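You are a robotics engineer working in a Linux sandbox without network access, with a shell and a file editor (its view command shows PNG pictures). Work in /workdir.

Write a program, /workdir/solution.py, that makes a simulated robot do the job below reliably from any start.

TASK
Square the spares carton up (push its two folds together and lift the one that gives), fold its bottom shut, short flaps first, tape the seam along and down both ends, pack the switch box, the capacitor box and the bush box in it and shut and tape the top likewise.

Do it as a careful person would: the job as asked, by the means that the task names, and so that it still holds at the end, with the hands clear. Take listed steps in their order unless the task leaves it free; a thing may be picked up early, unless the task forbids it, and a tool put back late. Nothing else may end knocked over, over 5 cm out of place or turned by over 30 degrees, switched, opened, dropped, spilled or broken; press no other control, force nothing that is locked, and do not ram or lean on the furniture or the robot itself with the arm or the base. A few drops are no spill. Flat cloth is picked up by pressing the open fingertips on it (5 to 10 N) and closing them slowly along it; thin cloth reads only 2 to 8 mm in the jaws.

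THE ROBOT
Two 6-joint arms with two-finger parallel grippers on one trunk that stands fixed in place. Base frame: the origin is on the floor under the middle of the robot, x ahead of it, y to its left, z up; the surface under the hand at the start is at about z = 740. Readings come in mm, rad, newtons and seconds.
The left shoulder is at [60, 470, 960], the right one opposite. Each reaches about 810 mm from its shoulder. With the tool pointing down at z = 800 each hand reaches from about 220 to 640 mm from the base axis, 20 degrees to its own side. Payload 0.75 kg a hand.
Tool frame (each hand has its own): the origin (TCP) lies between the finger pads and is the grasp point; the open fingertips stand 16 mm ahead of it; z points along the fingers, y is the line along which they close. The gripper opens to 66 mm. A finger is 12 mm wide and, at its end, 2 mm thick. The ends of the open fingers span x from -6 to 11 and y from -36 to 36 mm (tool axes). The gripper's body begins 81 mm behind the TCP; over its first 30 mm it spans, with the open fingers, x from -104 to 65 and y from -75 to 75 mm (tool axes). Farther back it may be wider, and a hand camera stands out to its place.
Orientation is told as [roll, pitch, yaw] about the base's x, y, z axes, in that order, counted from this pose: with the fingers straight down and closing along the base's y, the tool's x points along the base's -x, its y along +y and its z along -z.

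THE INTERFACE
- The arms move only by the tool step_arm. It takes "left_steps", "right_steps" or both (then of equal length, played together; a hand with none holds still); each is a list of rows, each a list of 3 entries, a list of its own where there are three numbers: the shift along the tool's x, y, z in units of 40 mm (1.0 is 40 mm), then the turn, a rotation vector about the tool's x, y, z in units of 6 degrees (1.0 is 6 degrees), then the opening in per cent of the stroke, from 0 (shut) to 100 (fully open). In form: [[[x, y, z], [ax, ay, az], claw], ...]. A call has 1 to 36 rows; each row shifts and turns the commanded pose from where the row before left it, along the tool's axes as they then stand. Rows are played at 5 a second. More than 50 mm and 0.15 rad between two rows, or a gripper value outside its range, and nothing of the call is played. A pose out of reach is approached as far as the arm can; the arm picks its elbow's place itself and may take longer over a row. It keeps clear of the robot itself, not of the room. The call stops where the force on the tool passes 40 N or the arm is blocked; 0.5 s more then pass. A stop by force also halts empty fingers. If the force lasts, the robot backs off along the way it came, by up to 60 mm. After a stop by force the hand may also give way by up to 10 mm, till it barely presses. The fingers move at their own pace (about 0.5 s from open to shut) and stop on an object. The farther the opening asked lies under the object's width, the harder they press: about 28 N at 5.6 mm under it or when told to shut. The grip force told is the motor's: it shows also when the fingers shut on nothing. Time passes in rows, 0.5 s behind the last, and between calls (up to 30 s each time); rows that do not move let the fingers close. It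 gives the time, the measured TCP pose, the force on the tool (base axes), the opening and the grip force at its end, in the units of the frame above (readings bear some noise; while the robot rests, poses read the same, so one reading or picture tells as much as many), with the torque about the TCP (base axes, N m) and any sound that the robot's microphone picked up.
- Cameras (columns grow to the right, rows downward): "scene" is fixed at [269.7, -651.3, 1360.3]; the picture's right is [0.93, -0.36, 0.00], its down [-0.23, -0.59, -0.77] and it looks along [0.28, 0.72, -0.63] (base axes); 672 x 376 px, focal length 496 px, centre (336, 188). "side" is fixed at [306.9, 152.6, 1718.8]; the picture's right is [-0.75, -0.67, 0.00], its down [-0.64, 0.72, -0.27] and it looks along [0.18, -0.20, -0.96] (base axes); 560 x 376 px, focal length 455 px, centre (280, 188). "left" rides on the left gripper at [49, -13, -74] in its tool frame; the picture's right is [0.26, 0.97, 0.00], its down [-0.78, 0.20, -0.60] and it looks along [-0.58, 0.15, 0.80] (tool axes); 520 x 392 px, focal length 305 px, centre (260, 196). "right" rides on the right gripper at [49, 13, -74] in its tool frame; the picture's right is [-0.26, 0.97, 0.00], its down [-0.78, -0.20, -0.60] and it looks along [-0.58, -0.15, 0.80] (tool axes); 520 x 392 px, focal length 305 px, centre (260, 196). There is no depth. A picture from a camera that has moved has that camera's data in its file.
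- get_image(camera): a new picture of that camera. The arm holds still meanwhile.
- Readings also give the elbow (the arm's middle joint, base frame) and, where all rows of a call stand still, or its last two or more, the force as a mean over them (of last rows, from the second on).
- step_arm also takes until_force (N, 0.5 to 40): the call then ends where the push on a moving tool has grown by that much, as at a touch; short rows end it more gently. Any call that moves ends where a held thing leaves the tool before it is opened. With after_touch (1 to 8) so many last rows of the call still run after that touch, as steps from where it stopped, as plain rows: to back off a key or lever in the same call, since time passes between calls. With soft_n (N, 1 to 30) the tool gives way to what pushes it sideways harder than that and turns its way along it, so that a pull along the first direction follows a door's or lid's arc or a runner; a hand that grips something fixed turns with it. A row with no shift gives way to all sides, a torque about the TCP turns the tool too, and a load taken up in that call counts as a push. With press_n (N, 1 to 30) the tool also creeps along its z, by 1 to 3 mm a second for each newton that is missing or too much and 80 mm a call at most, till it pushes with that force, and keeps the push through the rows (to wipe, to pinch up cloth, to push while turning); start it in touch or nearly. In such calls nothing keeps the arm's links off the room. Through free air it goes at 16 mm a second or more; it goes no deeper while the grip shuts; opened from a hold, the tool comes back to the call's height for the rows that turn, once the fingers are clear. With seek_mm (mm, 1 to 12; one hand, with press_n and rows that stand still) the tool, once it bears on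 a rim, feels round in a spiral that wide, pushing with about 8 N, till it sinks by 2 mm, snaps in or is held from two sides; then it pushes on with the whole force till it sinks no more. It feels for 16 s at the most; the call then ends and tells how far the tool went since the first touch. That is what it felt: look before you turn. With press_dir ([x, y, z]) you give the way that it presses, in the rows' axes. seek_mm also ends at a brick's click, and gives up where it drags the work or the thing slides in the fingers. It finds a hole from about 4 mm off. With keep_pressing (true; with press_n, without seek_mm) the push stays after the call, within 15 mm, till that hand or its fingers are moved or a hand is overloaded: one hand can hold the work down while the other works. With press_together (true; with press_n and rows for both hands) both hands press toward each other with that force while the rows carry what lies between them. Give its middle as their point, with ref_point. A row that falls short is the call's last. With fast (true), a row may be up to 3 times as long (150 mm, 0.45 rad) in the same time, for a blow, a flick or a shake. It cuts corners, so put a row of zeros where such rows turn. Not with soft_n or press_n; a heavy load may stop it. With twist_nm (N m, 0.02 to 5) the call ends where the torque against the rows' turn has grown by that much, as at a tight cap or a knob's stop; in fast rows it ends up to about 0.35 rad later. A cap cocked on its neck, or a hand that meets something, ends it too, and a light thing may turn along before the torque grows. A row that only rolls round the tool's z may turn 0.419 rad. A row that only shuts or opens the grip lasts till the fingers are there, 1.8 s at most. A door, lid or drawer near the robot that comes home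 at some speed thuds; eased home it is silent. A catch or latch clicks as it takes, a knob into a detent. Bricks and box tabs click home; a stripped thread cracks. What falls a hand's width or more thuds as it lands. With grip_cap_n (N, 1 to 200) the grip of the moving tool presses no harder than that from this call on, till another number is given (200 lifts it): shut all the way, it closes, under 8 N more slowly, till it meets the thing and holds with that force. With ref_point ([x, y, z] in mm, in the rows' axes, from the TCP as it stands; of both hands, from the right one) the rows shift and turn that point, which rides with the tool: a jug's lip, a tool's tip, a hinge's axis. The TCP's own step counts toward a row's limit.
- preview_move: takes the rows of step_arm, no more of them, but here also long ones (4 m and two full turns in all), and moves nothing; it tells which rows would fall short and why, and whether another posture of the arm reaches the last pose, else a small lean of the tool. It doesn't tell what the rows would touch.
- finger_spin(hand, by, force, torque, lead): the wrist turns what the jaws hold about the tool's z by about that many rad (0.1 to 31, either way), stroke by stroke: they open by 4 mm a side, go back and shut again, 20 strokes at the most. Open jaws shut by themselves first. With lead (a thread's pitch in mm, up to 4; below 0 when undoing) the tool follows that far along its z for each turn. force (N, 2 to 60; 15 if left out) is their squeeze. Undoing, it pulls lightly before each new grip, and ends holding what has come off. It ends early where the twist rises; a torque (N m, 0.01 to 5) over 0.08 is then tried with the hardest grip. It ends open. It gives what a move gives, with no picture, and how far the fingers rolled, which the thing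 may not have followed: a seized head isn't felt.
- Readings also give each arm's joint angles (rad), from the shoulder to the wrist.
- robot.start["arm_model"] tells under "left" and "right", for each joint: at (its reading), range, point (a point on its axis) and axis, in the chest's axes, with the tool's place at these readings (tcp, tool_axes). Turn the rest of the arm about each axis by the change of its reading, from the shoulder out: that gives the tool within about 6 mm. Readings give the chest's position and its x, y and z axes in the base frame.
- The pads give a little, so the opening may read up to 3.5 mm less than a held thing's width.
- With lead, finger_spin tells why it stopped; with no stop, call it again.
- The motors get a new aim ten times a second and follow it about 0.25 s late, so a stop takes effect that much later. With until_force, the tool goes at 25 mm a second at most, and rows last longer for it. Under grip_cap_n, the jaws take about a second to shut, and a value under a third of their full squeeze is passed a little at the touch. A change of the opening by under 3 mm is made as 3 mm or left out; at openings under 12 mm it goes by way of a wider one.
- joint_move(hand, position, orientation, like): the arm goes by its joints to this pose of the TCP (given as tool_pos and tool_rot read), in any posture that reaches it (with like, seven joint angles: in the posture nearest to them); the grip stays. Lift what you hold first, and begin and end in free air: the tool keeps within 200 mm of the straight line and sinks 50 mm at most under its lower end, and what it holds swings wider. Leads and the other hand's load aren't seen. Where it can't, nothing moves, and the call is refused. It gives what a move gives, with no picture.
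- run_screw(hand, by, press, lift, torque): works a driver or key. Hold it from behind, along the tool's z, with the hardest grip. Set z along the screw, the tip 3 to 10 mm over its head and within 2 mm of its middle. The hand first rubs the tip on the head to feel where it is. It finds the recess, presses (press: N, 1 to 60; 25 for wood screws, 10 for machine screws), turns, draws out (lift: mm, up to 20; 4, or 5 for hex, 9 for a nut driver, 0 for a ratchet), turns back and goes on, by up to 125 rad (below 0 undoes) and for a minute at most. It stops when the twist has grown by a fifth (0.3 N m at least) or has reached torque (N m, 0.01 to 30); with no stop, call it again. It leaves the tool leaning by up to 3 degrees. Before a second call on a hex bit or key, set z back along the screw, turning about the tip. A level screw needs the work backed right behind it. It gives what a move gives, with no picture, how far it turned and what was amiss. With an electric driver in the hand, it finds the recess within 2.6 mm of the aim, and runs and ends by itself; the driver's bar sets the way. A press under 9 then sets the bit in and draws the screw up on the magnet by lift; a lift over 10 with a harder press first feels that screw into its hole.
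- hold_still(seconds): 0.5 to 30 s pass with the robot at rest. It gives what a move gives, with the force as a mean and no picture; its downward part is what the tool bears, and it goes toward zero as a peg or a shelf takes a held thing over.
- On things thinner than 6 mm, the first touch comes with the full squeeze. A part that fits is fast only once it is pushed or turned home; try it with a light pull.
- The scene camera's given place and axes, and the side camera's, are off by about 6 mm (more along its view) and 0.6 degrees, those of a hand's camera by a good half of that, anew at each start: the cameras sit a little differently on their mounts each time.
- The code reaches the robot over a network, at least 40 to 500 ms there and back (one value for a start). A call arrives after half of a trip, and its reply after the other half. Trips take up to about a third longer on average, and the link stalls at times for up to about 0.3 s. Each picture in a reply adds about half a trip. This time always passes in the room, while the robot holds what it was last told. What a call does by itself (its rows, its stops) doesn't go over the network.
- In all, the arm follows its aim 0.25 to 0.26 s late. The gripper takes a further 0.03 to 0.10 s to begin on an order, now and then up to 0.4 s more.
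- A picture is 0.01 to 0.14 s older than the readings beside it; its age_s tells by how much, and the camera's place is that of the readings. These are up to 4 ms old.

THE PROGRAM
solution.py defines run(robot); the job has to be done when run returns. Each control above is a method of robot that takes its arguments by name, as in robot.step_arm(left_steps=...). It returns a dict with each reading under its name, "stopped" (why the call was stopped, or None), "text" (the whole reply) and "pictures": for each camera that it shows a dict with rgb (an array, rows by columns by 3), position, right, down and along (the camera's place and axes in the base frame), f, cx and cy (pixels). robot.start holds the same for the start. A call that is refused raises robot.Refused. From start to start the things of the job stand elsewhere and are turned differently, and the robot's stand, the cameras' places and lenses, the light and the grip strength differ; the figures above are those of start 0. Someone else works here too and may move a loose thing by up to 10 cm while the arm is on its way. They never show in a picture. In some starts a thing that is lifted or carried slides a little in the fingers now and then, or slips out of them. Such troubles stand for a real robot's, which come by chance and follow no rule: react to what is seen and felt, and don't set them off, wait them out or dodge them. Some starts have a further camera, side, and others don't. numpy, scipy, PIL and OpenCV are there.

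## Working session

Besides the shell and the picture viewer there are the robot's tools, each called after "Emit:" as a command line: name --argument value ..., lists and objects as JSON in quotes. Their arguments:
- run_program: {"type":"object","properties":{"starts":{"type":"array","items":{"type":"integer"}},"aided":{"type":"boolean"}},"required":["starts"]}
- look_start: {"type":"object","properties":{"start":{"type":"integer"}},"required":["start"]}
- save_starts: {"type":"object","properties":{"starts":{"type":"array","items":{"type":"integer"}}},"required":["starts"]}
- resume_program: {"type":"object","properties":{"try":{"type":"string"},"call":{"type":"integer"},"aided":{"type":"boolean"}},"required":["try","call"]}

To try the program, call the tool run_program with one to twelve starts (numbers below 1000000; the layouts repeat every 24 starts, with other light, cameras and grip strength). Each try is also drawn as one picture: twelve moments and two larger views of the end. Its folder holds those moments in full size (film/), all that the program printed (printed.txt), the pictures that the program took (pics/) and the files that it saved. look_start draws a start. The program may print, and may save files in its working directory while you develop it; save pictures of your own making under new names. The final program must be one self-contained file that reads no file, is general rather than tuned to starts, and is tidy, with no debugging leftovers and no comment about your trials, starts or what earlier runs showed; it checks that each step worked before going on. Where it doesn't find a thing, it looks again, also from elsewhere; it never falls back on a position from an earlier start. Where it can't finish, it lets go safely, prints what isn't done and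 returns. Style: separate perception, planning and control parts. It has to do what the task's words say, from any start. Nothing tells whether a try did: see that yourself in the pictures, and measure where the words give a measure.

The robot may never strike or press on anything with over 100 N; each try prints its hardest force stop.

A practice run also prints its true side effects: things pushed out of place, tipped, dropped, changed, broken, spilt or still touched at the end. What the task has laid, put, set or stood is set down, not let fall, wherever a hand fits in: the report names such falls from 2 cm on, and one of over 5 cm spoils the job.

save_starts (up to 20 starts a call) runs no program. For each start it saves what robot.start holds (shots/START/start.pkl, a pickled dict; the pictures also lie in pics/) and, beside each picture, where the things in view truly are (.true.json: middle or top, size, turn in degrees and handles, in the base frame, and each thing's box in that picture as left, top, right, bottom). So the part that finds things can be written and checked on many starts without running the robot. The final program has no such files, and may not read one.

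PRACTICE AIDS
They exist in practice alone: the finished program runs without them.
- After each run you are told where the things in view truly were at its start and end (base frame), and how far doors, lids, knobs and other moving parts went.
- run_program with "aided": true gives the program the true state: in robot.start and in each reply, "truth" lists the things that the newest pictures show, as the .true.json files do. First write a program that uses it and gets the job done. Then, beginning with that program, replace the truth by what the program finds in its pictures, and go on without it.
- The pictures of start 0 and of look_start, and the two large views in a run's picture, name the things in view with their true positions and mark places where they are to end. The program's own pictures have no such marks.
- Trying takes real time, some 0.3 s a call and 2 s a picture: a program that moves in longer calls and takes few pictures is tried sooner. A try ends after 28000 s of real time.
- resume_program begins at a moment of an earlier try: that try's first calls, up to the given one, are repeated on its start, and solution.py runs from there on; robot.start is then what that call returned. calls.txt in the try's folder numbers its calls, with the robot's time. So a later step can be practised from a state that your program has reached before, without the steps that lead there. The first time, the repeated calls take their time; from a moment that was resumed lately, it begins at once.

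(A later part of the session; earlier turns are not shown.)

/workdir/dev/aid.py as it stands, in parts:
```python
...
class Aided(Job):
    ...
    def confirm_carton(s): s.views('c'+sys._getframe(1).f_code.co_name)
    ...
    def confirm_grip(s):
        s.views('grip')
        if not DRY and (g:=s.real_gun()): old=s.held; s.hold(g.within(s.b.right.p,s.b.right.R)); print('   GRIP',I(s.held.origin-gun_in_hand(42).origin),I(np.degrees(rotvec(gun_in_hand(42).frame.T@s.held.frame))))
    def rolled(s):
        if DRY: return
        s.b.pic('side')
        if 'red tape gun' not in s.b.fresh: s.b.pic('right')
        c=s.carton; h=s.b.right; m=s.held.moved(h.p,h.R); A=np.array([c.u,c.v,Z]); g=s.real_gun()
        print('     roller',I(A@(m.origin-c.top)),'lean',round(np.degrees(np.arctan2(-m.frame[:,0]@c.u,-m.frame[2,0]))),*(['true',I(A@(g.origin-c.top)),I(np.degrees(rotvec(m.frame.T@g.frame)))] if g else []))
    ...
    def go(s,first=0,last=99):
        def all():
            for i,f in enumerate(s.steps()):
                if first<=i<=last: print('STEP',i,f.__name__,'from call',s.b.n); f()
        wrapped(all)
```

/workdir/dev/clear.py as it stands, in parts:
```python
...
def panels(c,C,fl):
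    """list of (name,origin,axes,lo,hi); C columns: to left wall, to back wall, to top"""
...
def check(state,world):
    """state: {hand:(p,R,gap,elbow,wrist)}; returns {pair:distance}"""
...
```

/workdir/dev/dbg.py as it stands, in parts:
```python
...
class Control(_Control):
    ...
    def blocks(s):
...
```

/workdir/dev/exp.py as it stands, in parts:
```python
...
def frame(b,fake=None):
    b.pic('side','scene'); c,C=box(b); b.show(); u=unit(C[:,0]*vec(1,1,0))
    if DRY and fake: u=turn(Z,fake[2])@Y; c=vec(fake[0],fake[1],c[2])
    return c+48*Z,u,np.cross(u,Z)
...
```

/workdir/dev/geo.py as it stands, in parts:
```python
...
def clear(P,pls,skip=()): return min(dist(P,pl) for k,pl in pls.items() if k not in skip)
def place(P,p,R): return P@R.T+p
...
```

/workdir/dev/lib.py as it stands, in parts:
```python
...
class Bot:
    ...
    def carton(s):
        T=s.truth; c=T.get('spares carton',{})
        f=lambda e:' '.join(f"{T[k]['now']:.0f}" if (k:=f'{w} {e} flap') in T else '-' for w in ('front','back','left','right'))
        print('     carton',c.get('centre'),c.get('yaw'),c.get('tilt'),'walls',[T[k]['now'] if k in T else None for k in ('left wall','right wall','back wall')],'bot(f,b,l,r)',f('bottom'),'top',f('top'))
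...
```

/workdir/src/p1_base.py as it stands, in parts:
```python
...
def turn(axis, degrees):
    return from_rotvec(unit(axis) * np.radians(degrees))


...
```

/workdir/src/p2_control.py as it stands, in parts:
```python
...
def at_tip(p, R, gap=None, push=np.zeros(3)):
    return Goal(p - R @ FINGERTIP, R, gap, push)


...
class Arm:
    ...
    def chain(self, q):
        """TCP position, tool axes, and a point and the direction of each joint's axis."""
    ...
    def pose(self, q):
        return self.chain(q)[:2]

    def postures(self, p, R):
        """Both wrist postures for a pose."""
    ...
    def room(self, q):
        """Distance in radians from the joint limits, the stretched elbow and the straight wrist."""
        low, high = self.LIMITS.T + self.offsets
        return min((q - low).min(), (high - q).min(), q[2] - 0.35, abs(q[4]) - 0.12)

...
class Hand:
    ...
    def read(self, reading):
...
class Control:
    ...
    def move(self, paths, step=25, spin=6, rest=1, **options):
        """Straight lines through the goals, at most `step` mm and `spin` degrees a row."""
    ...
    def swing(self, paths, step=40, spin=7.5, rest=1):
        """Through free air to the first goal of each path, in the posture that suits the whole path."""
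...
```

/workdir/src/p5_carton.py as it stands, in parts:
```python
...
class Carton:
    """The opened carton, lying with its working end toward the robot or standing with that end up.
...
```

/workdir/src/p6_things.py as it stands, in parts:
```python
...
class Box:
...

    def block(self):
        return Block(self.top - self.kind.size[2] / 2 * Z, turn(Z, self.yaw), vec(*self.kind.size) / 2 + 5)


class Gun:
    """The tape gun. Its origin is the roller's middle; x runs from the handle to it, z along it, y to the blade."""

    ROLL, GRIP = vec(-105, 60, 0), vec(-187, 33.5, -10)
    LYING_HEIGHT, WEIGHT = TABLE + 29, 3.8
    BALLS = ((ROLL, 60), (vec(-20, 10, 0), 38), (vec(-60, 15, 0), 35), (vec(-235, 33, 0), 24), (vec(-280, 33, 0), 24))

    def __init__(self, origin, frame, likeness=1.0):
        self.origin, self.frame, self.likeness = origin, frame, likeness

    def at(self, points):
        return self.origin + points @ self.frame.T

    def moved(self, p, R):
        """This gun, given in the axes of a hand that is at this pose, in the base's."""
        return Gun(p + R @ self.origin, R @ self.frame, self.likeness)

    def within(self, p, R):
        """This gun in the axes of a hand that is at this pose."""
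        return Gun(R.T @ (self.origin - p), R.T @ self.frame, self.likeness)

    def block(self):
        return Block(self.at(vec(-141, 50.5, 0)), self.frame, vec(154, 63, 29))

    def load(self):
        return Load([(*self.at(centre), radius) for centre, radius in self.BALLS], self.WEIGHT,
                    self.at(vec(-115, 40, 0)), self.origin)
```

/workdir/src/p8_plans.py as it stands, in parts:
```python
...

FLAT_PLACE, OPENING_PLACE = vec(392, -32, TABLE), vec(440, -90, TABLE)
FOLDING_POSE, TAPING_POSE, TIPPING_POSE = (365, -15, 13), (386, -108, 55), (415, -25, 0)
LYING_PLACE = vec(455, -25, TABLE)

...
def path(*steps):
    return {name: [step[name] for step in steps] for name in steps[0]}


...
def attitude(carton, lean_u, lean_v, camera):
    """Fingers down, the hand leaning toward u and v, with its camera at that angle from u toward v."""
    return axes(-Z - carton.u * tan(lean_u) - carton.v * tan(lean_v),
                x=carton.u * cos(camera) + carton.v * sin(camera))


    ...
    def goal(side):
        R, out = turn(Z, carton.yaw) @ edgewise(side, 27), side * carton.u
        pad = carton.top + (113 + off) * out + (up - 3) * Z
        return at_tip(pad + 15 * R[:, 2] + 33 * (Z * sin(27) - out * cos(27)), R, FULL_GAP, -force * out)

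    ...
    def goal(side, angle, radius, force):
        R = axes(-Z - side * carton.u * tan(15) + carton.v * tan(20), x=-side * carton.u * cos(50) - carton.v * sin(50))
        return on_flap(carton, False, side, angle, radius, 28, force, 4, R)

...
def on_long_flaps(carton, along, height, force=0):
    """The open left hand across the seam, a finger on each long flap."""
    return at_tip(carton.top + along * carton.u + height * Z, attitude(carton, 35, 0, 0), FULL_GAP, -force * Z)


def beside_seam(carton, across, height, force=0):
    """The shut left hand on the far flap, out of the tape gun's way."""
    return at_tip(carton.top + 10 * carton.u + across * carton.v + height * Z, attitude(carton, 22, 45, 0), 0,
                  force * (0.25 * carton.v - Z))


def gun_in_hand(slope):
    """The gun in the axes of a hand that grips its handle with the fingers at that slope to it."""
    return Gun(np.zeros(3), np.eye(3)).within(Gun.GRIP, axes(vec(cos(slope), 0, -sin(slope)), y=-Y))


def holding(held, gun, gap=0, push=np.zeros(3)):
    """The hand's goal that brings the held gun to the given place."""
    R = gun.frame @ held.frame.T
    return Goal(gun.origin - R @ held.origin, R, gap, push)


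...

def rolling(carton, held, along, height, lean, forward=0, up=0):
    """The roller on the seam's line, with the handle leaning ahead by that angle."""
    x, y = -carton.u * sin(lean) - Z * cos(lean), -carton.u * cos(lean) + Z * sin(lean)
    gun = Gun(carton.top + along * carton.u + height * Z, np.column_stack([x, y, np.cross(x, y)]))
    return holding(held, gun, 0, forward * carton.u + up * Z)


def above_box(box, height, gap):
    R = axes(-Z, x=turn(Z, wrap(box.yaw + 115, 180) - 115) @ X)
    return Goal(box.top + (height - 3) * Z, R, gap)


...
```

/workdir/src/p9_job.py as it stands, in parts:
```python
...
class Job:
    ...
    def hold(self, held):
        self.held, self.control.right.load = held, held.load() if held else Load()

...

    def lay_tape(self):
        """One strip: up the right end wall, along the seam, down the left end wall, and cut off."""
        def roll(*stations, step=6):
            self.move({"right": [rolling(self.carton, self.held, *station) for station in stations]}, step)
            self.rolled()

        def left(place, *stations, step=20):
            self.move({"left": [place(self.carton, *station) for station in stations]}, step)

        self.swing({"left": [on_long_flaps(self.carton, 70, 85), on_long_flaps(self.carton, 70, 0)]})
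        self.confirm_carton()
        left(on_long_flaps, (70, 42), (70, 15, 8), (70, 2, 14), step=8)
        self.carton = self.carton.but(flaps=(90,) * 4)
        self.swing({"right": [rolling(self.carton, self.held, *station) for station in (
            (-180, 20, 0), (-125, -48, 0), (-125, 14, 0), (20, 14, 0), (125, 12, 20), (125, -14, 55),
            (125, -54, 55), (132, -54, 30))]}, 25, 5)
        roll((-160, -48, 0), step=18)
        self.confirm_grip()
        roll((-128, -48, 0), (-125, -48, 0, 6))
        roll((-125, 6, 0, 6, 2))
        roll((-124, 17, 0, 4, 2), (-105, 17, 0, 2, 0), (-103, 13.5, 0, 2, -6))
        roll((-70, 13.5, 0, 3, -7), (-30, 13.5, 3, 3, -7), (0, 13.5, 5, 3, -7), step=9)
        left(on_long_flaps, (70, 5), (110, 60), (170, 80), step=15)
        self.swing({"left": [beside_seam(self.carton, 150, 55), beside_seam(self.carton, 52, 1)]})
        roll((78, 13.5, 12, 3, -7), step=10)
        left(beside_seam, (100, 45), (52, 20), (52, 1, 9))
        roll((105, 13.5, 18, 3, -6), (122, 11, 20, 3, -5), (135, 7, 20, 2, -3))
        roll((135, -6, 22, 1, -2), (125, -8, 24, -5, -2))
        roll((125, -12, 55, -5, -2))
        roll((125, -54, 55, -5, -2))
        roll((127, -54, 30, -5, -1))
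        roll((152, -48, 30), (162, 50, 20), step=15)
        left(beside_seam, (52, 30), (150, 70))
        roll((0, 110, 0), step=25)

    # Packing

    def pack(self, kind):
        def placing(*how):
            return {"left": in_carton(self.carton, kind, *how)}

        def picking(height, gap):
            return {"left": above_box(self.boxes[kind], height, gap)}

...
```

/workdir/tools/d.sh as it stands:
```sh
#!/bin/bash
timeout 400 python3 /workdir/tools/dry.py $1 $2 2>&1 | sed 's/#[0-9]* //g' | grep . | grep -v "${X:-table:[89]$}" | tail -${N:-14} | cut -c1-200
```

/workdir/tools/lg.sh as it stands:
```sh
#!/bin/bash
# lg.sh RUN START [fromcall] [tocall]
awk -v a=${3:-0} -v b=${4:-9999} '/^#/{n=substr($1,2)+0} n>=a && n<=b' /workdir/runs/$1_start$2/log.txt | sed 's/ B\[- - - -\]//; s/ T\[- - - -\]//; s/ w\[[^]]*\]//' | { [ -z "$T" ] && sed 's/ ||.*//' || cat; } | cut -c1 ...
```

```bash
cd /workdir; cat > /tmp/scan1.py <<'E'
import sys; sys.path.insert(0,'/workdir/dev')
import os; os.chdir('/tmp/dry')
from dbg import *
import builtins,clear; P=builtins.print
L,R=Arm(1),Arm(-1); held=gun_in_hand(42)
def best(arm,g): 
    q=arm.postures(g.p,g.R)[0]; return arm.room(q)-0.05*np.linalg.norm(arm.pose(q)[0]-g.p),q
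def st(arm,g): q=best(arm,g)[1]; p,Rr,pts,_=arm.chain(q); return (p,Rr,g.gap,pts[2],pts[3])
for u0 in (-60,-35,0):
 for lu,lv,cam in ((0,30,-90),(0,40,-90),(10,30,-90),(20,30,-90),(20,20,-90),(20,30,-60),(25,20,-45),(30,15,0),(30,0,0),(20,20,0)):
  out=[]
  for closed in (False,True):
    c=Carton(*TAPING_POSE,False,closed)
    g=at_tip(c.top+u0*c.u+(45 if abs(cam)>40 else 0)*c.v,attitude(c,lu,lv,cam),66); r,q=best(L,g)
    W={'held':held,'carton':[('%s%d'%P_.name,B.centre,B.axes,-B.half,B.half) for P_,B in zip(c.but(flaps=(90,)*4).panels(),c.but(flaps=(90,)*4).blocks())]}
    w={}
    for s in ((75,14,45),(105,14,55),(135,0,58),(125,-60,60),(128,-60,33),(165,-40,35)):
        for k,d in clear.check({'left':st(L,g),'right':st(R,rolling(c,held,*s))},W).items():
            if k[0]=='l' and 'finger|flap' not in k and 'finger|wall' not in k: w[k]=min(w.get(k,99),d)
    k=min(w,key=w.get); out.append(f'room {r:.2f} {k}:{w[k]:.0f}')
  P(u0,lu,lv,cam,*out,np.round(q,1))
E
python3 /tmp/scan1.py
```

```text
-60 0 30 -90 room -4.17 l.rail|flap2:74 room -3.62 l.rail|flap2:81 [0.8 1.3 0.2 0.5 1.6 1.8]
-60 0 40 -90 room -3.70 l.rail|flap2:73 room -3.26 l.rail|flap2:79 [0.8 1.3 0.2 0.7 1.5 1.7]
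-60 10 30 -90 room -2.60 l.rail|flap2:64 room -2.03 l.rail|flap2:69 [0.8 1.3 0.2 0.5 1.4 1.7]
-60 20 30 -90 room -1.03 l.rail|flap2:52 room -0.48 l.rail|flap2:54 [0.8 1.3 0.2 0.4 1.2 1.7]
-60 20 20 -90 room -1.35 l.rail|r.gun:38 room -0.72 l.rail|flap2:56 [0.9 1.3 0.2 0.2 1.3 1.8]
-60 20 30 -60 room -1.03 l.rail|flap2:54 room -0.48 l.rail|flap2:55 [0.8 1.3 0.2 0.4 1.2 1.1]
-60 25 20 -45 room -0.53 l.cam|r.gun:30 room 0.08 l.cam|r.gun:34 [0.9 1.1 0.4 0.2 1.1 1. ]
-60 30 15 0 room -0.71 l.motor|r.gun:2 room -0.08 l.motor|r.gun:1 [1.  1.2 0.3 0.  1.1 0.5]
-60 30 0 0 room -1.66 l.fore|r.gun:1 room -1.07 l.motor|r.gun:1 [ 1.1  1.3  0.2 -0.2  1.2  0.5]
-60 20 20 0 room -2.04 l.motor|r.gun:8 room -1.42 l.motor|r.gun:13 [1.  1.3 0.2 0.2 1.3 0.4]
-35 0 30 -90 room -2.97 l.rail|flap2:75 room -2.40 l.rail|flap2:81 [0.8 1.3 0.2 0.5 1.6 1.8]
-35 0 40 -90 room -2.48 l.rail|flap2:74 room -2.03 l.rail|flap2:78 [0.8 1.3 0.2 0.7 1.5 1.7]
-35 10 30 -90 room -1.40 l.rail|flap2:66 room -0.82 l.rail|flap2:68 [0.8 1.3 0.2 0.5 1.4 1.7]
-35 20 30 -90 room 0.13 l.rail|flap2:54 room 0.18 l.rail|flap2:54 [0.8 1.  0.7 0.5 1.  1.6]
-35 20 20 -90 room -0.19 l.rail|r.gun:32 room 0.17 l.rail|r.gun:33 [0.9 1.1 0.6 0.2 1.1 1.7]
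-35 20 30 -60 room 0.13 l.cam|r.gun:31 room 0.18 l.cam|r.gun:31 [0.8 1.  0.7 0.5 1.  1. ]
-35 25 20 -45 room 0.30 l.cam|r.gun:14 room 0.26 l.cam|r.gun:14 [0.9 1.  0.8 0.2 0.9 1. ]
-35 30 15 0 room 0.23 l.motor|r.gun:3 room 0.23 l.motor|r.gun:3 [1.  1.  0.8 0.  0.8 0.5]
-35 30 0 0 room -0.59 l.fore|r.gun:2 room 0.06 l.fore|r.gun:1 [ 1.1  1.2  0.4 -0.3  1.1  0.6]
-35 20 20 0 room -0.90 l.motor|r.gun:4 room -0.26 l.motor|r.gun:9 [1.  1.3 0.2 0.2 1.3 0.4]
0 0 30 -90 room -1.30 l.finger|r.gun:35 room -0.70 l.finger|r.gun:37 [0.8 1.3 0.2 0.5 1.6 1.8]
0 0 40 -90 room -0.78 l.rail|flap2:75 room -0.31 l.rail|flap2:76 [0.8 1.3 0.2 0.7 1.5 1.7]
0 10 30 -90 room 0.18 l.finger|r.gun:36 room 0.21 l.finger|r.gun:36 [0.8 1.  0.7 0.5 1.2 1.6]
0 20 30 -90 room 0.44 l.cam|r.gun:20 room 0.36 l.cam|r.gun:20 [0.9 0.9 1.  0.5 0.9 1.5]
0 20 20 -90 room 0.42 l.cam|r.gun:13 room 0.36 l.cam|r.gun:13 [0.9 0.9 1.  0.3 0.9 1.7]
0 20 30 -60 room 0.44 l.cam|r.gun:11 room 0.36 l.cam|r.gun:11 [0.9 0.9 1.  0.5 0.9 1. ]
0 25 20 -45 room 0.49 l.cam|r.gun:3 room 0.41 l.cam|r.gun:3 [0.9 0.8 1.1 0.3 0.7 1. ]
0 30 15 0 room 0.46 l.motor|r.gun:1 room 0.38 l.motor|r.gun:1 [ 1.1  0.8  1.1 -0.   0.7  0.5]
0 30 0 0 room 0.35 l.d405|r.gun:1 room 0.29 l.d405|r.gun:1 [ 1.1  0.9  0.9 -0.3  0.9  0.7]
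0 20 20 0 room 0.32 l.motor|r.gun:0 room 0.28 l.motor|r.gun:0 [1.  0.9 0.8 0.2 0.9 0.4]
```

```bash
cd /workdir && python3 - <<'E'
s=open('src/p8_plans.py').read()
old=s[s.index("def beside_seam("):s.index("def gun_in_hand(")]
new='''def beside_seam(carton, out, height, force=0):
    """Both left fingertips on the far flap, out of the tape gun's way."""
    return at_tip(carton.top + 22 * carton.u + (54 + out) * carton.v + height * Z, attitude(carton, 28, 40, -122), 40,
                  force * (0.15 * carton.v + 0.1 * carton.u - Z))


'''
s=s.replace(old,new)
old=s[s.index("def rolling("):s.index("def above_box(")]
new='''def rolling(carton, held, along, height, lean, forward=0, up=0):
    """The roller on the seam's line, with the handle leaning ahead by that angle."""
    x, y = -carton.u * sin(lean) - Z * cos(lean), -carton.u * cos(lean) + Z * sin(lean)
    gun = Gun(carton.top + along * carton.u + height * Z, np.column_stack([x, y, np.cross(x, y)]))
    push = forward * carton.u + up * Z
    return holding(held, gun.pried(push, -1), 0, push)


'''
s=s.replace(old,new)
s=s.replace("OPENING_PLACE = vec(392, -32, TABLE), vec(440, -90, TABLE)","OPENING_PLACE = vec(400, -32, TABLE), vec(453, -90, TABLE)").replace("LYING_PLACE = vec(455, -25, TABLE)","LYING_PLACE = vec(460, -25, TABLE)")
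open('src/p8_plans.py','w').write(s)
s=open('src/p6_things.py').read()
s=s.replace("ROLL, GRIP = vec(-105, 60, 0), vec(-187, 33.5, -10)\n    LYING_HEIGHT, WEIGHT = TABLE + 29, 3.8","ROLL, GRIP, MASS_CENTRE = vec(-105, 60, 0), vec(-187, 33.5, -8), vec(-115, 40, 0)\n    LYING_HEIGHT, WEIGHT, GIVE = TABLE + 29, 3.8, 0.0053")
s=s.replace("self.at(vec(-115, 40, 0)), self.origin)","self.at(self.MASS_CENTRE), self.origin)")
s=s.replace("    def block(self):\n        return Block(self.at(vec(-141",'''    def pried(self, push, sense=1):
        """The gun as it yields in the jaws to its weight and the roller's push; with sense -1, before it does."""
        grip, axis = self.at(self.GRIP), self.frame[:, 2]
        torque = np.cross(push, self.origin - grip) + np.cross(self.WEIGHT * Z, self.at(self.MASS_CENTRE) - grip)
        R = turn(axis, sense * self.GIVE * (torque @ axis))
        return Gun(grip + R @ (self.origin - grip), R @ self.frame, self.likeness)

    def block(self):
        return Block(self.at(vec(-141''')
open('src/p6_things.py','w').write(s)
s=open('src/p9_job.py').read()
old=s[s.index("    def lay_tape(self):"):s.index("    # Packing")]
new='''    def lay_tape(self):
        """One strip: up the right end wall, along the seam, down the left end wall, and cut off."""
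        def roll(*stations, step=6):
            goals = [rolling(self.carton, self.held, *station) for station in stations]
            self.move({"right": [goal._replace(p=goal.p + trim) for goal in goals]}, step, 4)
            miss = self.held.moved(*goals[-1][:2]).origin - self.held.moved(right.p, right.R).origin
            trim[:] += 0.7 * (self.carton.v * (miss @ self.carton.v) if right.push.any() else miss)
            self.rolled()

        def left(place, *stations, step=20):
            self.move({"left": [place(self.carton, *station) for station in stations]}, step)

        right, trim = self.control.right, np.zeros(3)
        self.swing({"left": [on_long_flaps(self.carton, 70, 85), on_long_flaps(self.carton, 70, 0)]})
        self.confirm_carton()
        left(on_long_flaps, (70, 42), (70, 15, 8), (70, 2, 14), step=8)
        self.carton = self.carton.but(flaps=(90,) * 4)
        self.swing({"right": [rolling(self.carton, self.held, *station) for station in (
            (-180, 20, 0), (-125, -55, -8), (-125, 14, 0), (20, 14, 20), (125, 12, 55), (125, -60, 62),
            (132, -60, 33))]}, 25, 5)
        roll((-160, -56, 0), step=18)
        self.confirm_grip()
        roll((-130, -56, 0), (-125, -56, 0, 5))
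        roll((-125, -20, 0, 5, 1))
        roll((-125, 2, 0, 5, 1), (-125, 12, 0, 3, 1), (-122, 22, 0), (-107, 22, 0))
        roll((-106, 13.5, 0, 0, -6))
        roll((-70, 13.5, 0, 1, -6), (-30, 13.5, 3, 1, -6), (0, 13.5, 5, 1, -6), step=9)
        left(on_long_flaps, (70, 5), (110, 60), (170, 80), step=15)
        self.swing({"left": [beside_seam(self.carton, 100, 55), beside_seam(self.carton, 0, 1)]})
        roll((40, 13.5, 22, 1, -6), (80, 13.5, 42, 1, -6), step=10)
        left(beside_seam, (50, 45), (0, 20), (0, 2, 12))
        roll((110, 13.5, 54, 1, -6))
        roll((114, 17, 55), (140, 14, 55), (140, -8, 55))
        roll((129, -8, 55), (125, -8, 55, -5))
        roll((125, -60, 55, -5, -1))
        roll((128, -60, 33, -5))
        roll((155, -56, 33), (165, 50, 25), (120, 130, 15), step=15)
        left(beside_seam, (0, 30), (100, 70))
        roll((0, 110, 0), step=25)

'''
s=s.replace(old,new); open('src/p9_job.py','w').write(s)
s=open('dev/aid.py').read()
s=s.replace("m=s.held.moved(h.p,h.R); A=","m=s.held.moved(h.p,h.R).pried(h.push); A=")
s=s.replace("s.hold(g.within(s.b.right.p,s.b.right.R))","s.hold(g.pried(0*Z,-1).within(s.b.right.p,s.b.right.R))")
open('dev/aid.py','w').write(s)
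E
cat > solution.py <<'E'
import sys; sys.path.insert(0,'/workdir/dev')
from aid import *
def run(robot):
    Aided(robot,'067_start9',152).go(7,9)
E
X='table:[89]$\|flap[23]$' N=40 tools/d.sh 067_start9 152
```

```text
STEP 7 take from call 152
Q 156 r.gun|table:-6
STEP 8 tape from call 158
Q 160 l.finger|flap3:-1 l.finger|flap2:-1
Q 163 r.gun|wall1:1
Q 164 r.gun|wall1:0 r.gun|flap1:2
Q 176 r.gun|wall0:-1 r.gun|flap0:2
STEP 9 back from call 179
Q 182 r.gun|table:-20
took 103
```

Emit:
resume_program --try "067_start9" --call 152 --aided true

```text
start 9: the program ran to its end; ended at 335 s after 67 calls; force stops 0; side effects: none; picture: runs/069_start9/film.png
truly, at the start (base frame, mm): spares carton middle [405.0, 38.0, 742.0], turned -68.0 degrees; switch box middle [543.0, 274.0, 762.0], turned -97.0 degrees; spares carton inside top [366.0, 22.0, 818.0], turned -68.0 degrees; capacitor box middle [376.0, 304.0, 761.0], turned -104.0 degrees; bush box middle [459.0, 289.0, 759.0], turned -100.0 degrees; spares carton left bottom flap middle [315.0, 39.0, 748.0], turned to 0.0 degrees (shut 90.0, open 0.0); spares carton front bottom flap middle [325.0, 5.0, 742.0], turned to 0.0 degrees (shut 90.0, open 0.0); spares tray middle [459.0, 289.0, 746.0], turned -100.0 degrees; spares carton left wall middle [392.0, 71.0, 748.0], turned to 2.0 degrees (shut 90.0, open 0.0); spares carton back bottom flap middle [382.0, -133.0, 751.0], turned to 0.0 degrees (shut 90.0, open 0.0); spares carton back wall middle [462.0, -101.0, 751.0], turned to 178.0 degrees (shut 90.0, open 0.0); spares carton right bottom flap middle [399.0, -164.0, 744.0], turned to -0.0 degrees (shut 90.0, open 0.0); spares carton left top flap middle [468.0, 102.0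, 748.0], turned to 0.0 degrees (shut 90.0, open 0.0); spares carton front top flap middle [485.0, 71.0, 742.0], turned to 0.0 degrees (shut 90.0, open 0.0); spares carton right wall middle [475.0, -133.0, 744.0], turned to 2.0 degrees (shut 90.0, open 0.0); spares carton back top flap middle [542.0, -68.0, 751.0], turned to 0.0 degrees (shut 90.0, open 0.0)
truly, at the end (base frame, mm): spares carton middle [342.0, -166.0, 864.0], turned -34.0 degrees; switch box middle [543.0, 274.0, 762.0], turned -97.0 degrees; spares carton inside top [385.0, -103.0, 906.0], turned -34.0 degrees; capacitor box middle [376.0, 304.0, 761.0], turned -104.0 degrees; bush box middle [459.0, 289.0, 759.0], turned -100.0 degrees; spares carton front bottom flap middle [363.0, -134.0, 912.0], turned to 90.2 degrees (shut 90.0, open 0.0); spares carton left bottom flap middle [324.0, -61.0, 908.0], turned to 90.0 degrees (shut 90.0, open 0.0); spares carton left wall middle [292.0, -40.0, 864.0], turned to 89.8 degrees (shut 90.0, open 0.0); spares carton right bottom flap middle [446.0, -144.0, 908.0], turned to 90.0 degrees (shut 90.0, open 0.0); spares carton back bottom flap middle [406.0, -70.0, 912.0], turned to 90.3 degrees (shut 90.0, open 0.0); spares carton right wall middle [477.0, -165.0, 864.0], turned to 89.8 degrees (shut 90.0, open 0.0); spares carton back wall middle [428.0, -39.0, 864.0], turned to 90.1 degrees (shut 90.0, open 0.0); spares carton front top flap middle [342.0, -166.0, 778.0], turned to 0.8 degrees (shut 90.0, open 0.0); spares carton left top flap middle [292.0, -40.0, 782.0], turned to 0.0 degrees (shut 90.0, open 0.0); spares carton right top flap middle [477.0, -165.0, 782.0], turned to 0.0 degrees (shut 90.0, open 0.0); spares carton back top flap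 middle [428.0, -39.0, 778.0], turned to 0.2 degrees (shut 90.0, open 0.0)
truly, parts that move: spares carton left bottom flap turns from 90 (shut) to 0 (open) degrees: 0 at the start, -1.2 to 134.6 on the way, 90 at the end; spares carton front bottom flap turns from 90 (shut) to 0 (open) degrees: 0 at the start, 0 to 90.3 on the way, 90.2 at the end; spares carton left wall turns from 90 (shut) to 0 (open) degrees: 2 at the start, 2 to 135 on the way, 89.8 at the end; spares carton back bottom flap turns from 90 (shut) to 0 (open) degrees: 0 at the start, 0 to 90.3 on the way, 90.3 at the end; spares carton back wall turns from 90 (shut) to 0 (open) degrees: 178 at the start, 45 to 178 on the way, 90.1 at the end; spares carton right bottom flap turns from 90 (shut) to 0 (open) degrees: -0 at the start, -0.1 to 134.5 on the way, 90 at the end; spares carton left top flap turns from 90 (shut) to 0 (open) degrees: 0 at the start, 0 to 0 on the way, 0 at the end; spares carton front top flap turns from 90 (shut) to 0 (open) degrees: 0 at the start, -1.4 to 2.1 on the way, 0.8 at the end
```

```bash
cd /workdir && T=1 tools/lg.sh 069 9 152 240 | sed 's/ a[0-9-]* B\[/ B[/; s/ T\[.*//; s/ B\[90 90 90 90\]//' | cut -c1-140
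```

```text
#153 238s |r [415 -367 804] e[2 4 -2] F[-2 0 0] || [389 -108 864] y55 B[52 52 87 87]
#157 240s |r [414 -367 759] e[2 4 -2] F[-3 0 2] || [389 -108 864] y55 B[52 52 87 87]
#158 244s |r [417 -368 759] e[4 3 -2] F[-2 0 2] o22 || [389 -108 864] y55 B[52 52 87 87]
#159 246s |r [388 -366 802] e[0 3 -4] F[2 1 -8] o22 || [389 -108 864] y55 B[52 52 87 87]
#160 248s |r [389 -365 803] e[1 4 -3] F[1 2 -6] o22 || [389 -108 864] y55 B[52 52 87 87]
#161 249s |r [384 -366 852] e[1 3 -4] F[3 0 -6] o22 || [389 -108 864] y55 B[52 52 87 87]
   GRIP [-3 0 2] [-1 2 0]
STEP 8 tape from call 165
#166 251s |l [325 -62 1009] e[2 1 0] F[-2 5 -2] || [388 -108 864] y55 B[52 52 87 87]
#171 255s |l [324 -65 928] e[1 -2 2] F[-1 0 19] || [389 -108 864] y55
#172 262s |r [570 -217 1116] e[-1 3 -1] F[-5 -2 -6] o22 || [389 -108 864] y55
#173 264s |r [555 -204 1035] e[0 4 -6] F[6 2 -4] o22 || [389 -108 864] y55
     roller [-156 1 -62] lean -1 true [-159 6 -56] [1 1 1]
   GRIP [-11 -3 1] [0 3 1]
#179 267s |r [527 -188 1037] e[0 5 -1] F[-1 -4 -5] o23 || [388 -108 864] y55
     roller [-125 4 -53] lean 0 true [-125 2 -56] [-1 0 0]
   SOUND heard: rip
#181 269s |r [527 -190 1070] e[2 5 -5] F[5 -2 -8] o23 || [388 -108 864] y55
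     roller [-126 3 -21] lean 0 true [-126 1 -24] [-1 0 0]
   SOUND heard: rip
#183 272s |r [511 -184 1111] e[1 3 -5] F[6 2 -2] o22 || [388 -108 864] y55
     roller [-108 -3 21] lean 0 true [-106 -1 17] [2 0 0]
   SOUND heard: rip
#185 273s |r [515 -187 1103] e[5 -3 -6] F[5 0 0] o22 || [388 -108 864] y55
     roller [-116 -4 12] lean 1 true [-118 -2 8] [1 0 1]
   SOUND heard: rip, rip
#187 277s |r [410 -111 1112] e[0 2 1] F[4 2 5] o22 || [388 -108 864] y55
     roller [0 2 19] lean 5 true [5 2 14] [3 -1 -2]
#189 281s |l [243 -7 1004] e[3 0 -1] F[1 -5 0] || [389 -108 864] y55
#190 286s |l [460 43 978] e[2 0 0] F[-5 2 -1] || [389 -108 864] y55
   SOUND heard: rip, rip
#191 290s |r [248 -3 1086] e[-2 2 0] F[0 -4 1] o22 || [389 -108 864] y55
     roller [81 0 18] lean 42 true [76 -4 14] [1 -1 0]
#193 293s |l [402 -38 923] e[0 1 -1] F[-2 3 16] || [387 -109 864] y55
   SOUND heard: rip
#194 296s |r [199 30 1062] e[-2 1 -1] F[2 -3 0] o23 || [387 -109 864] y55
     roller [110 0 17] lean 54 true [103 -4 14] [1 -1 0]
#196 299s |r [174 48 1041] e[-1 0 2] F[0 0 -2] o22 || [387 -109 864] y55
     roller [139 1 -2] lean 55 true [130 0 -3] [0 0 0]
   SOUND heard: rip
#198 301s |r [186 41 1033] e[0 2 -3] F[-4 6 -5] o24 || [389 -110 864] y56
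     roller [125 3 -11] lean 55 true [124 1 -21] [3 -1 -4]
   SOUND heard: rip
#200 303s |r [186 39 983] e[1 1 -1] F[-4 2 -2] o24 || [389 -110 864] y56
     roller [123 1 -61] lean 55 true [125 -2 -73] [3 -1 -5]
#202 307s |r [224 12 1026] e[-7 6 5] F[-5 9 -1] o24 || [389 -110 864] y56
     roller [135 3 -55] lean 33 true [136 0 -63] [4 -1 -3]
   SOUND heard: snap
#204 311s |r [281 -30 1220] e[-1 2 -4] F[0 -1 -6] o24 || [389 -110 864] y56
     roller [120 -6 126] lean 15 true [140 -9 119] [2 0 -7]
#206 314s |l [459 43 990] e[1 0 -2] F[0 0 -2] || [389 -108 864] y56
#207 316s |r [423 -123 1201] e[1 1 -2] F[-3 -2 -7] o22 || [389 -108 864] y56
     roller [-1 -2 111] lean 0 true [7 -8 104] [-1 -1 -3]
STEP 9 back from call 208
#209 323s |r [414 -369 853] e[1 3 -3] F[0 0 -3] o22 || [389 -108 864] y56
#210 325s |r [413 -368 794] e[1 4 -2] F[-2 -1 -3] o22 || [389 -108 864] y56
#211 327s |r [416 -368 762] e[3 4 1] F[-3 0 1] o22 || [389 -108 864] y56
#212 328s |r [415 -368 760] e[2 3 -1] F[0 -1 1] || [389 -108 864] y56
#213 329s |r [415 -369 810] e[2 2 -1] F[3 1 -3] || [389 -108 864] y56
#214 334s |l [230 110 1071] e[2 0 1] F[1 -4 2] |r [277 -253 1088] e[1 1 0] F[-1 0 -1] || [389 -108 864] y56
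SEE taped [389 -108] yaw 55.6 up sh 89.8 [90 90 90 90]
```

```bash
cd /workdir && ls runs/069_start9/pics | grep png | tail -16 | tr '\n' ' '; python3 - <<'E'
import cv2,numpy as np,glob,os
R='/workdir/runs/069_start9/pics/'
fs=sorted(glob.glob(R+'*.png'))
side=[f for f in fs if 'side' in f][-7:]; scene=[f for f in fs if 'scene' in f][-1]; left=[f for f in fs if 'left' in f][-1]; right=[f for f in fs if 'right' in f][-1]
ims=[cv2.putText(cv2.resize(cv2.imread(f)[90:330,230:470],None,fx=1.7,fy=1.7,interpolation=cv2.INTER_CUBIC),os.path.basename(f),(3,14),0,0.5,(0,255,255),1) for f in side[1:5]]
top=np.hstack(ims); b=np.hstack([cv2.resize(cv2.imread(f),(w,408)) for f,w in ((scene,640),(left,496),(right,496))])
cv2.imwrite('/workdir/view/a.png',np.vstack([top,b]))
E
```

```text
212_side.png 214_side.png 216_side.png 221_side.png 225_side.png 227_side.png 229_side.png 231_side.png 233_side.png 235_side.png 239_side.png 247_scene.png 248_side.png 249_left.png 250_right.png 251_side.png 
```

View /workdir/view/a.png

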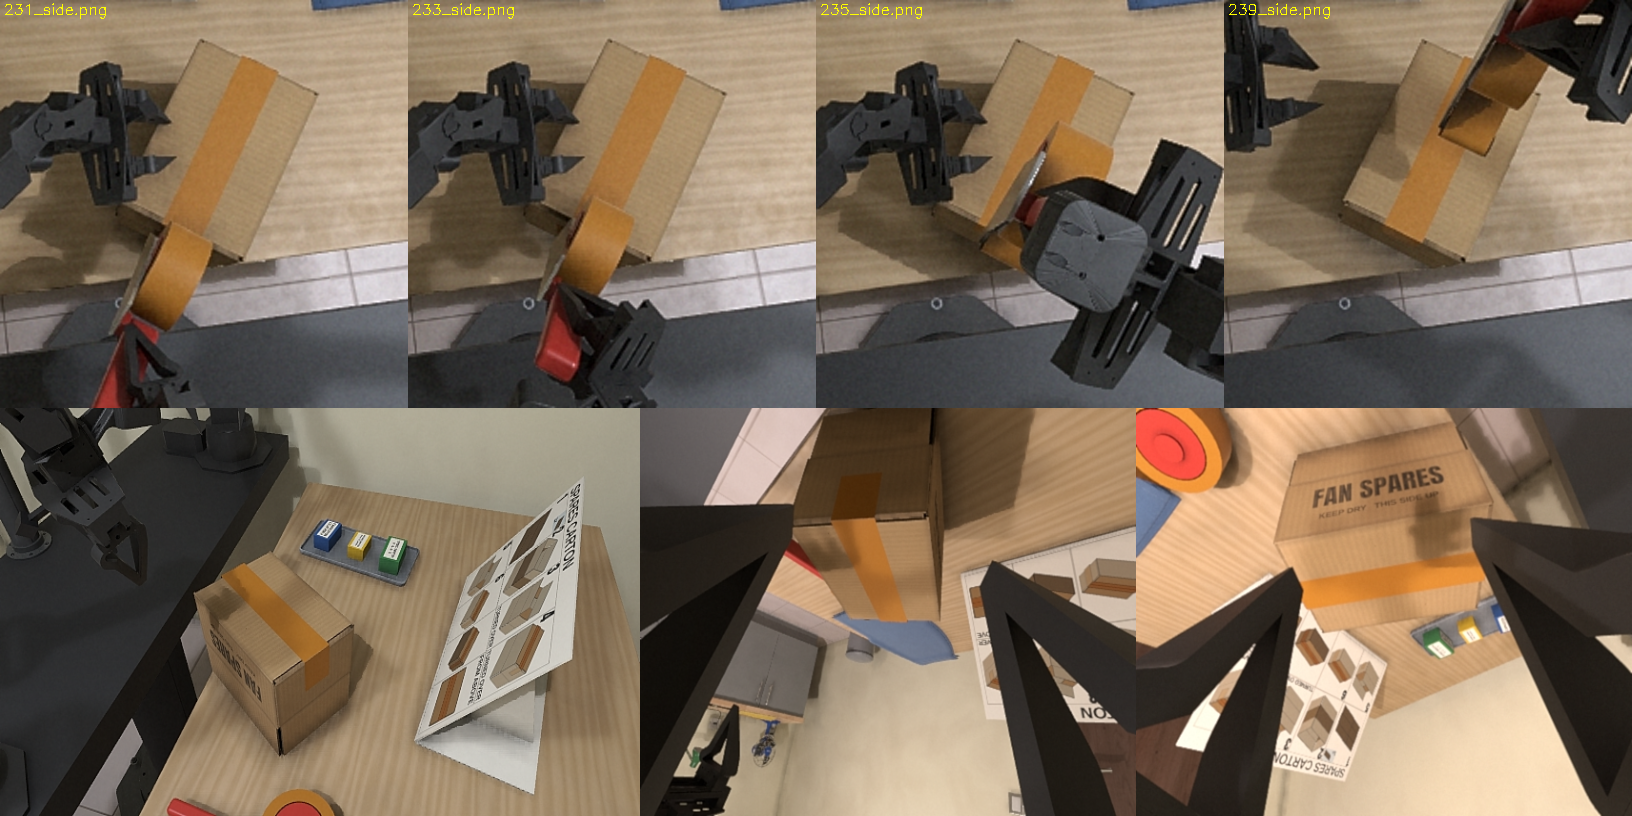

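```bash
cd /workdir; python3 - <<'E'
s=open('src/p9_job.py').read()
s=s.replace("""            trim[:] += 0.7 * (self.carton.v * (miss @ self.carton.v) if right.push.any() else miss)
""","""            trim[:] += 0.7 * (self.carton.v * (miss @ self.carton.v) if trim.any() else miss)
""")
s=s.replace("""(-122, 22, 0), (-107, 22, 0))
        roll((-106, 13.5, 0, 0, -6))""","""(-122, 22, 0), (-102, 22, 0))
        roll((-101, 13.5, 0, 1, -6))""")
s=s.replace("""        roll((110, 13.5, 54, 1, -6))
        roll((114, 17, 55), (140, 14, 55), (140, -8, 55))
        roll((129, -8, 55), (125, -8, 55, -5))
        roll((125, -60, 55, -5, -1))
        roll((128, -60, 33, -5))
        roll((155, -56, 33), (165, 50, 25), (120, 130, 15), step=15)""","""        roll((116, 13.5, 54, 1, -6))
        roll((119, 16, 55), (142, 12, 55), (142, -4, 55))
        roll((129, -4, 55), (125, -4, 55, -4.5))
        roll((125, -48, 55, -4.5, -1))
        roll((128, -44, 33, -4.5))
        roll((130, -40, 24, -4.5))
        roll((155, -44, 28), (165, 50, 25), (120, 130, 15), step=15)""")
open('src/p9_job.py','w').write(s)
E
cat > solution.py <<'E'
import sys; sys.path.insert(0,'/workdir/dev')
from aid import *
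def run(robot):
    Aided(robot,'069_start9',165).go(8,20)
E
X='table:[89]$\|flap[23]$\|l.finger.flap[23]\|gun.wall[01]\|gun.table' N=40 tools/d.sh 069_start9 165
```

```text
STEP 8 tape from call 165
STEP 9 back from call 187
STEP 10 slide from call 193
STEP 11 lay from call 199
STEP 12 stand from call 207
STEP 13 spread from call 216
STEP 14 pack from call 227
Q 233 l.cam|flap3:8 l.d405|flap2:9
Q 234 l.cam|flap3:8 l.d405|flap2:9
Q 241 l.cam|flap3:2 l.d405|flap2:5 l.cam|wall3:7
Q 242 l.cam|flap3:2 l.d405|flap2:5 l.cam|wall3:7
Q 249 l.d405|flap2:-1 l.cam|flap3:2 l.cam|wall3:6
Q 250 l.d405|flap2:-1 l.cam|flap3:2 l.cam|wall3:6
STEP 15 shorts from call 252
STEP 16 longs from call 259
Q 266 l.cam|r.cam:18
STEP 17 slide from call 269
STEP 18 take from call 275
STEP 19 tape from call 281
Q 295 l.rail|r.gun:25
STEP 20 back from call 303
took 442
```

Emit:
resume_program --try "069_start9" --call 165 --aided true

```text
start 9: the program ran to its end; ended at 686 s after 299 calls; force stops 0; side effects: none; picture: runs/070_start9/film.png
truly, at the start (base frame, mm): spares carton middle [405.0, 38.0, 742.0], turned -68.0 degrees; switch box middle [543.0, 274.0, 762.0], turned -97.0 degrees; spares carton inside top [366.0, 22.0, 818.0], turned -68.0 degrees; capacitor box middle [376.0, 304.0, 761.0], turned -104.0 degrees; bush box middle [459.0, 289.0, 759.0], turned -100.0 degrees; spares carton left bottom flap middle [315.0, 39.0, 748.0], turned to 0.0 degrees (shut 90.0, open 0.0); spares carton front bottom flap middle [325.0, 5.0, 742.0], turned to 0.0 degrees (shut 90.0, open 0.0); spares tray middle [459.0, 289.0, 746.0], turned -100.0 degrees; spares carton left wall middle [392.0, 71.0, 748.0], turned to 2.0 degrees (shut 90.0, open 0.0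); spares carton back bottom flap middle [382.0, -133.0, 751.0], turned to 0.0 degrees (shut 90.0, open 0.0); spares carton back wall middle [462.0, -101.0, 751.0], turned to 178.0 degrees (shut 90.0, open 0.0); spares carton right bottom flap middle [399.0, -164.0, 744.0], turned to -0.0 degrees (shut 90.0, open 0.0); spares carton left top flap middle [468.0, 102.0, 748.0], turned to 0.0 degrees (shut 90.0, open 0.0); spares carton front top flap middle [485.0, 71.0, 742.0], turned to 0.0 degrees (shut 90.0, open 0.0); spares carton right wall middle [475.0, -133.0, 744.0], turned to 2.0 degrees (shut 90.0, open 0.0); spares carton back top flap middle [542.0, -68.0, 751.0], turned to 0.0 degrees (shut 90.0, open 0.0)
truly, at the end (base frame, mm): spares carton middle [429.0, -40.0, 790.0], turned -34.0 degrees; spares carton back top flap middle [364.0, -135.0, 838.0], turned to 90.1 degrees (shut 90.0, open 0.0); spares carton back wall middle [343.0, -167.0, 790.0], turned to 90.1 degrees (shut 90.0, open 0.0); spares carton left top flap middle [325.0, -62.0, 834.0], turned to 90.0 degrees (shut 90.0, open 0.0); spares carton left wall middle [293.0, -41.0, 790.0], turned to 89.9 degrees (shut 90.0, open 0.0); spares carton right top flap middle [447.0, -145.0, 834.0], turned to 90.0 degrees (shut 90.0, open 0.0); spares carton front top flap middle [407.0, -71.0, 838.0], turned to 90.3 degrees (shut 90.0, open 0.0); spares carton right wall middle [478.0, -166.0, 790.0], turned to 89.9 degrees (shut 90.0, open 0.0); red tape gun middle [469.0, -340.0, 771.0], turned -3.0 degrees; spares tray middle [459.0, 289.0, 746.0], turned -100.0 degrees
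truly, parts that move: spares carton left bottom flap turns from 90 (shut) to 0 (open) degrees: 0 at the start, 0 to 90 on the way, 89.7 at the end; spares carton front bottom flap turns from 90 (shut) to 0 (open) degrees: 0 at the start, 0 to 90.3 on the way, 90 at the end; spares carton left wall turns from 90 (shut) to 0 (open) degrees: 2 at the start, 2 to 89.9 on the way, 89.9 at the end; spares carton back bottom flap turns from 90 (shut) to 0 (open) degrees: 0 at the start, 0 to 90.3 on the way, 90 at the end; spares carton back wall turns from 90 (shut) to 0 (open) degrees: 178 at the start, 90.1 to 178 on the way, 90.1 at the end; spares carton right bottom flap turns from 90 (shut) to 0 (open) degrees: -0 at the start, -0 to 90 on the way, 89.7 at the end; spares carton left top flap turns from 90 (shut) to 0 (open) degrees: 0 at the start, -96.5 to 133.4 on the way, 90 at the end; spares carton front top flap turns from 90 (shut) to 0 (open) degrees: 0 at the start, -93.5 to 90.3 on the way, 90.3 at the end
```

```bash
cd /workdir && grep 'SEE\|STEP\|STOP\|SOUND\|UNREACH\|SHORT\|Mishap\|Error\|GRIP\|BOX\|roller' runs/070_start9/log.txt | cut -c1-120 | tr -s ' ' | tr '\n' ';' | sed 's/STEP/\nSTEP/g'
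```

```text
STEP 8 tape from call 165; roller [-157 2 -61] lean -1 true [-158 15 -54] [3 4 1]; GRIP [-15 -1 3] [3 4 1]; roller [-124 3 -53] lean 0 true [-125 0 -55] [-3 0 1]; SOUND heard: rip; roller [-125 3 -19] lean 0 true [-126 -2 -22] [-3 0 1]; SOUND heard: rip; roller [-104 -3 21] lean 0 true [-107 -7 17] [-1 -1 1]; SOUND heard: rip; roller [-103 1 18] lean 0 true [-102 -6 14] [-3 -1 0]; SOUND heard: rip, rip, rip; roller [0 -1 18] lean 5 true [2 -8 15] [-2 -1 -1]; SOUND heard: rip, rip; roller [81 -1 17] lean 41 true [75 -8 15] [-2 -1 0]; SOUND heard: rip; roller [127 -6 5] lean 52 true [130 -11 -5] [-2 -1 -4]; roller [142 5 0] lean 55 true [133 -2 1] [-2 -1 0]; SOUND heard: rip; roller [126 2 -4] lean 55 true [124 -5 -11] [0 -2 -3]; SOUND heard: rip; roller [123 0 -45] lean 55 true [123 -6 -55] [0 -2 -4]; SOUND heard: snap; roller [128 0 -44] lean 33 true [129 -8 -50] [2 -2 -3]; roller [130 0 -38] lean 24 true [134 -7 -44] [1 -2 -3]; roller [117 -4 131] lean 15 true [134 -11 126] [0 -1 -6]; roller [-3 0 112] lean 0 true [6 -7 107] [-1 -1 -3];
STEP 9 back from call 210;SEE taped [389 -107] yaw 55.6 up sh 89.8 [90 90 90 90];
STEP 10 slide from call 221;SEE slid [415 -26] yaw -0.4 up sh 89.8 [90 90 90 90];
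STEP 11 lay from call 236;SEE laid [455 -24] yaw 1.6 lying sh 89.8 [0 0 0 0];
STEP 12 stand from call 253;SEE standing [366 -17] yaw 13.6 up sh 90.2 [1 -1 0 1];
STEP 13 spread from call 271;SEE spread [363 -15] yaw 12.6 up sh 90.2 [-54 -53 -52 -52];
STEP 14 pack from call 295;BOX switch box [0 -15 22];BOX capacitor box [59 -13 24];BOX bush box [-56 -13 22];SEE full [363 -15] yaw 12.6 up sh 90.2 [-54 -53 -52 -52];
STEP 15 shorts from call 343;SEE shorts [364 -16] yaw 13.6 up sh 90.2 [80 81 -52 -52];
STEP 16 longs from call 359;SEE longs [363 -16] yaw 18.6 up sh 90.1 [87 87 51 51];
STEP 17 slide from call 379;SEE slid [388 -108] yaw 55.6 up sh 90.1 [87 87 51 51];
STEP 18 take from call 394; GRIP [-6 0 6] [1 3 0];
STEP 19 tape from call 407; roller [-157 3 -54] lean 0 true [-157 9 -48] [1 1 0]; GRIP [-15 -1 6] [2 4 1]; SOUND heard: rip; roller [-123 5 -57] lean 0 true [-128 4 -59] [2 0 2]; SOUND heard: rip, snap, rip; roller [-123 2 -24] lean 0 true [-127 0 -27] [-1 0 1]; SOUND heard: rip; roller [-101 -4 18] lean 0 true [-103 -9 14] [-2 -1 0]; SOUND heard: rip; roller [-103 3 17] lean 0 true [-105 -4 14] [0 -2 1]; SOUND heard: rip, rip, rip; roller [0 0 17] lean 5 true [-1 -8 14] [-2 -2 0]; SOUND heard: rip, rip, rip; roller [80 -3 13] lean 42 true [71 -7 14] [-1 -1 1]; SOUND heard: rip, rip; roller [126 -7 3] lean 52 true [130 -11 -5] [-1 -1 -4]; roller [144 5 -5] lean 54 true [136 2 -4] [-1 -1 0]; SOUND heard: rip; roller [126 5 -6] lean 55 true [124 0 -12] [0 -1 -3]; SOUND heard: rip; roller [123 0 -50] lean 55 true [125 -4 -57] [0 -1 -4]; SOUND heard: snap; roller [129 0 -46] lean 33 true [130 -6 -51] [0 -1 -2]; roller [132 0 -40] lean 24 true [133 -3 -45] [1 -1 -2]; roller [118 -4 126] lean 15 true [136 -10 122] [-1 -1 -6]; roller [-1 0 108] lean 0 true [6 -6 104] [-1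 -1 -3];
STEP 20 back from call 452;SEE taped [390 -109] yaw 55.6 up sh 90.1 [90 90 90 90];
```

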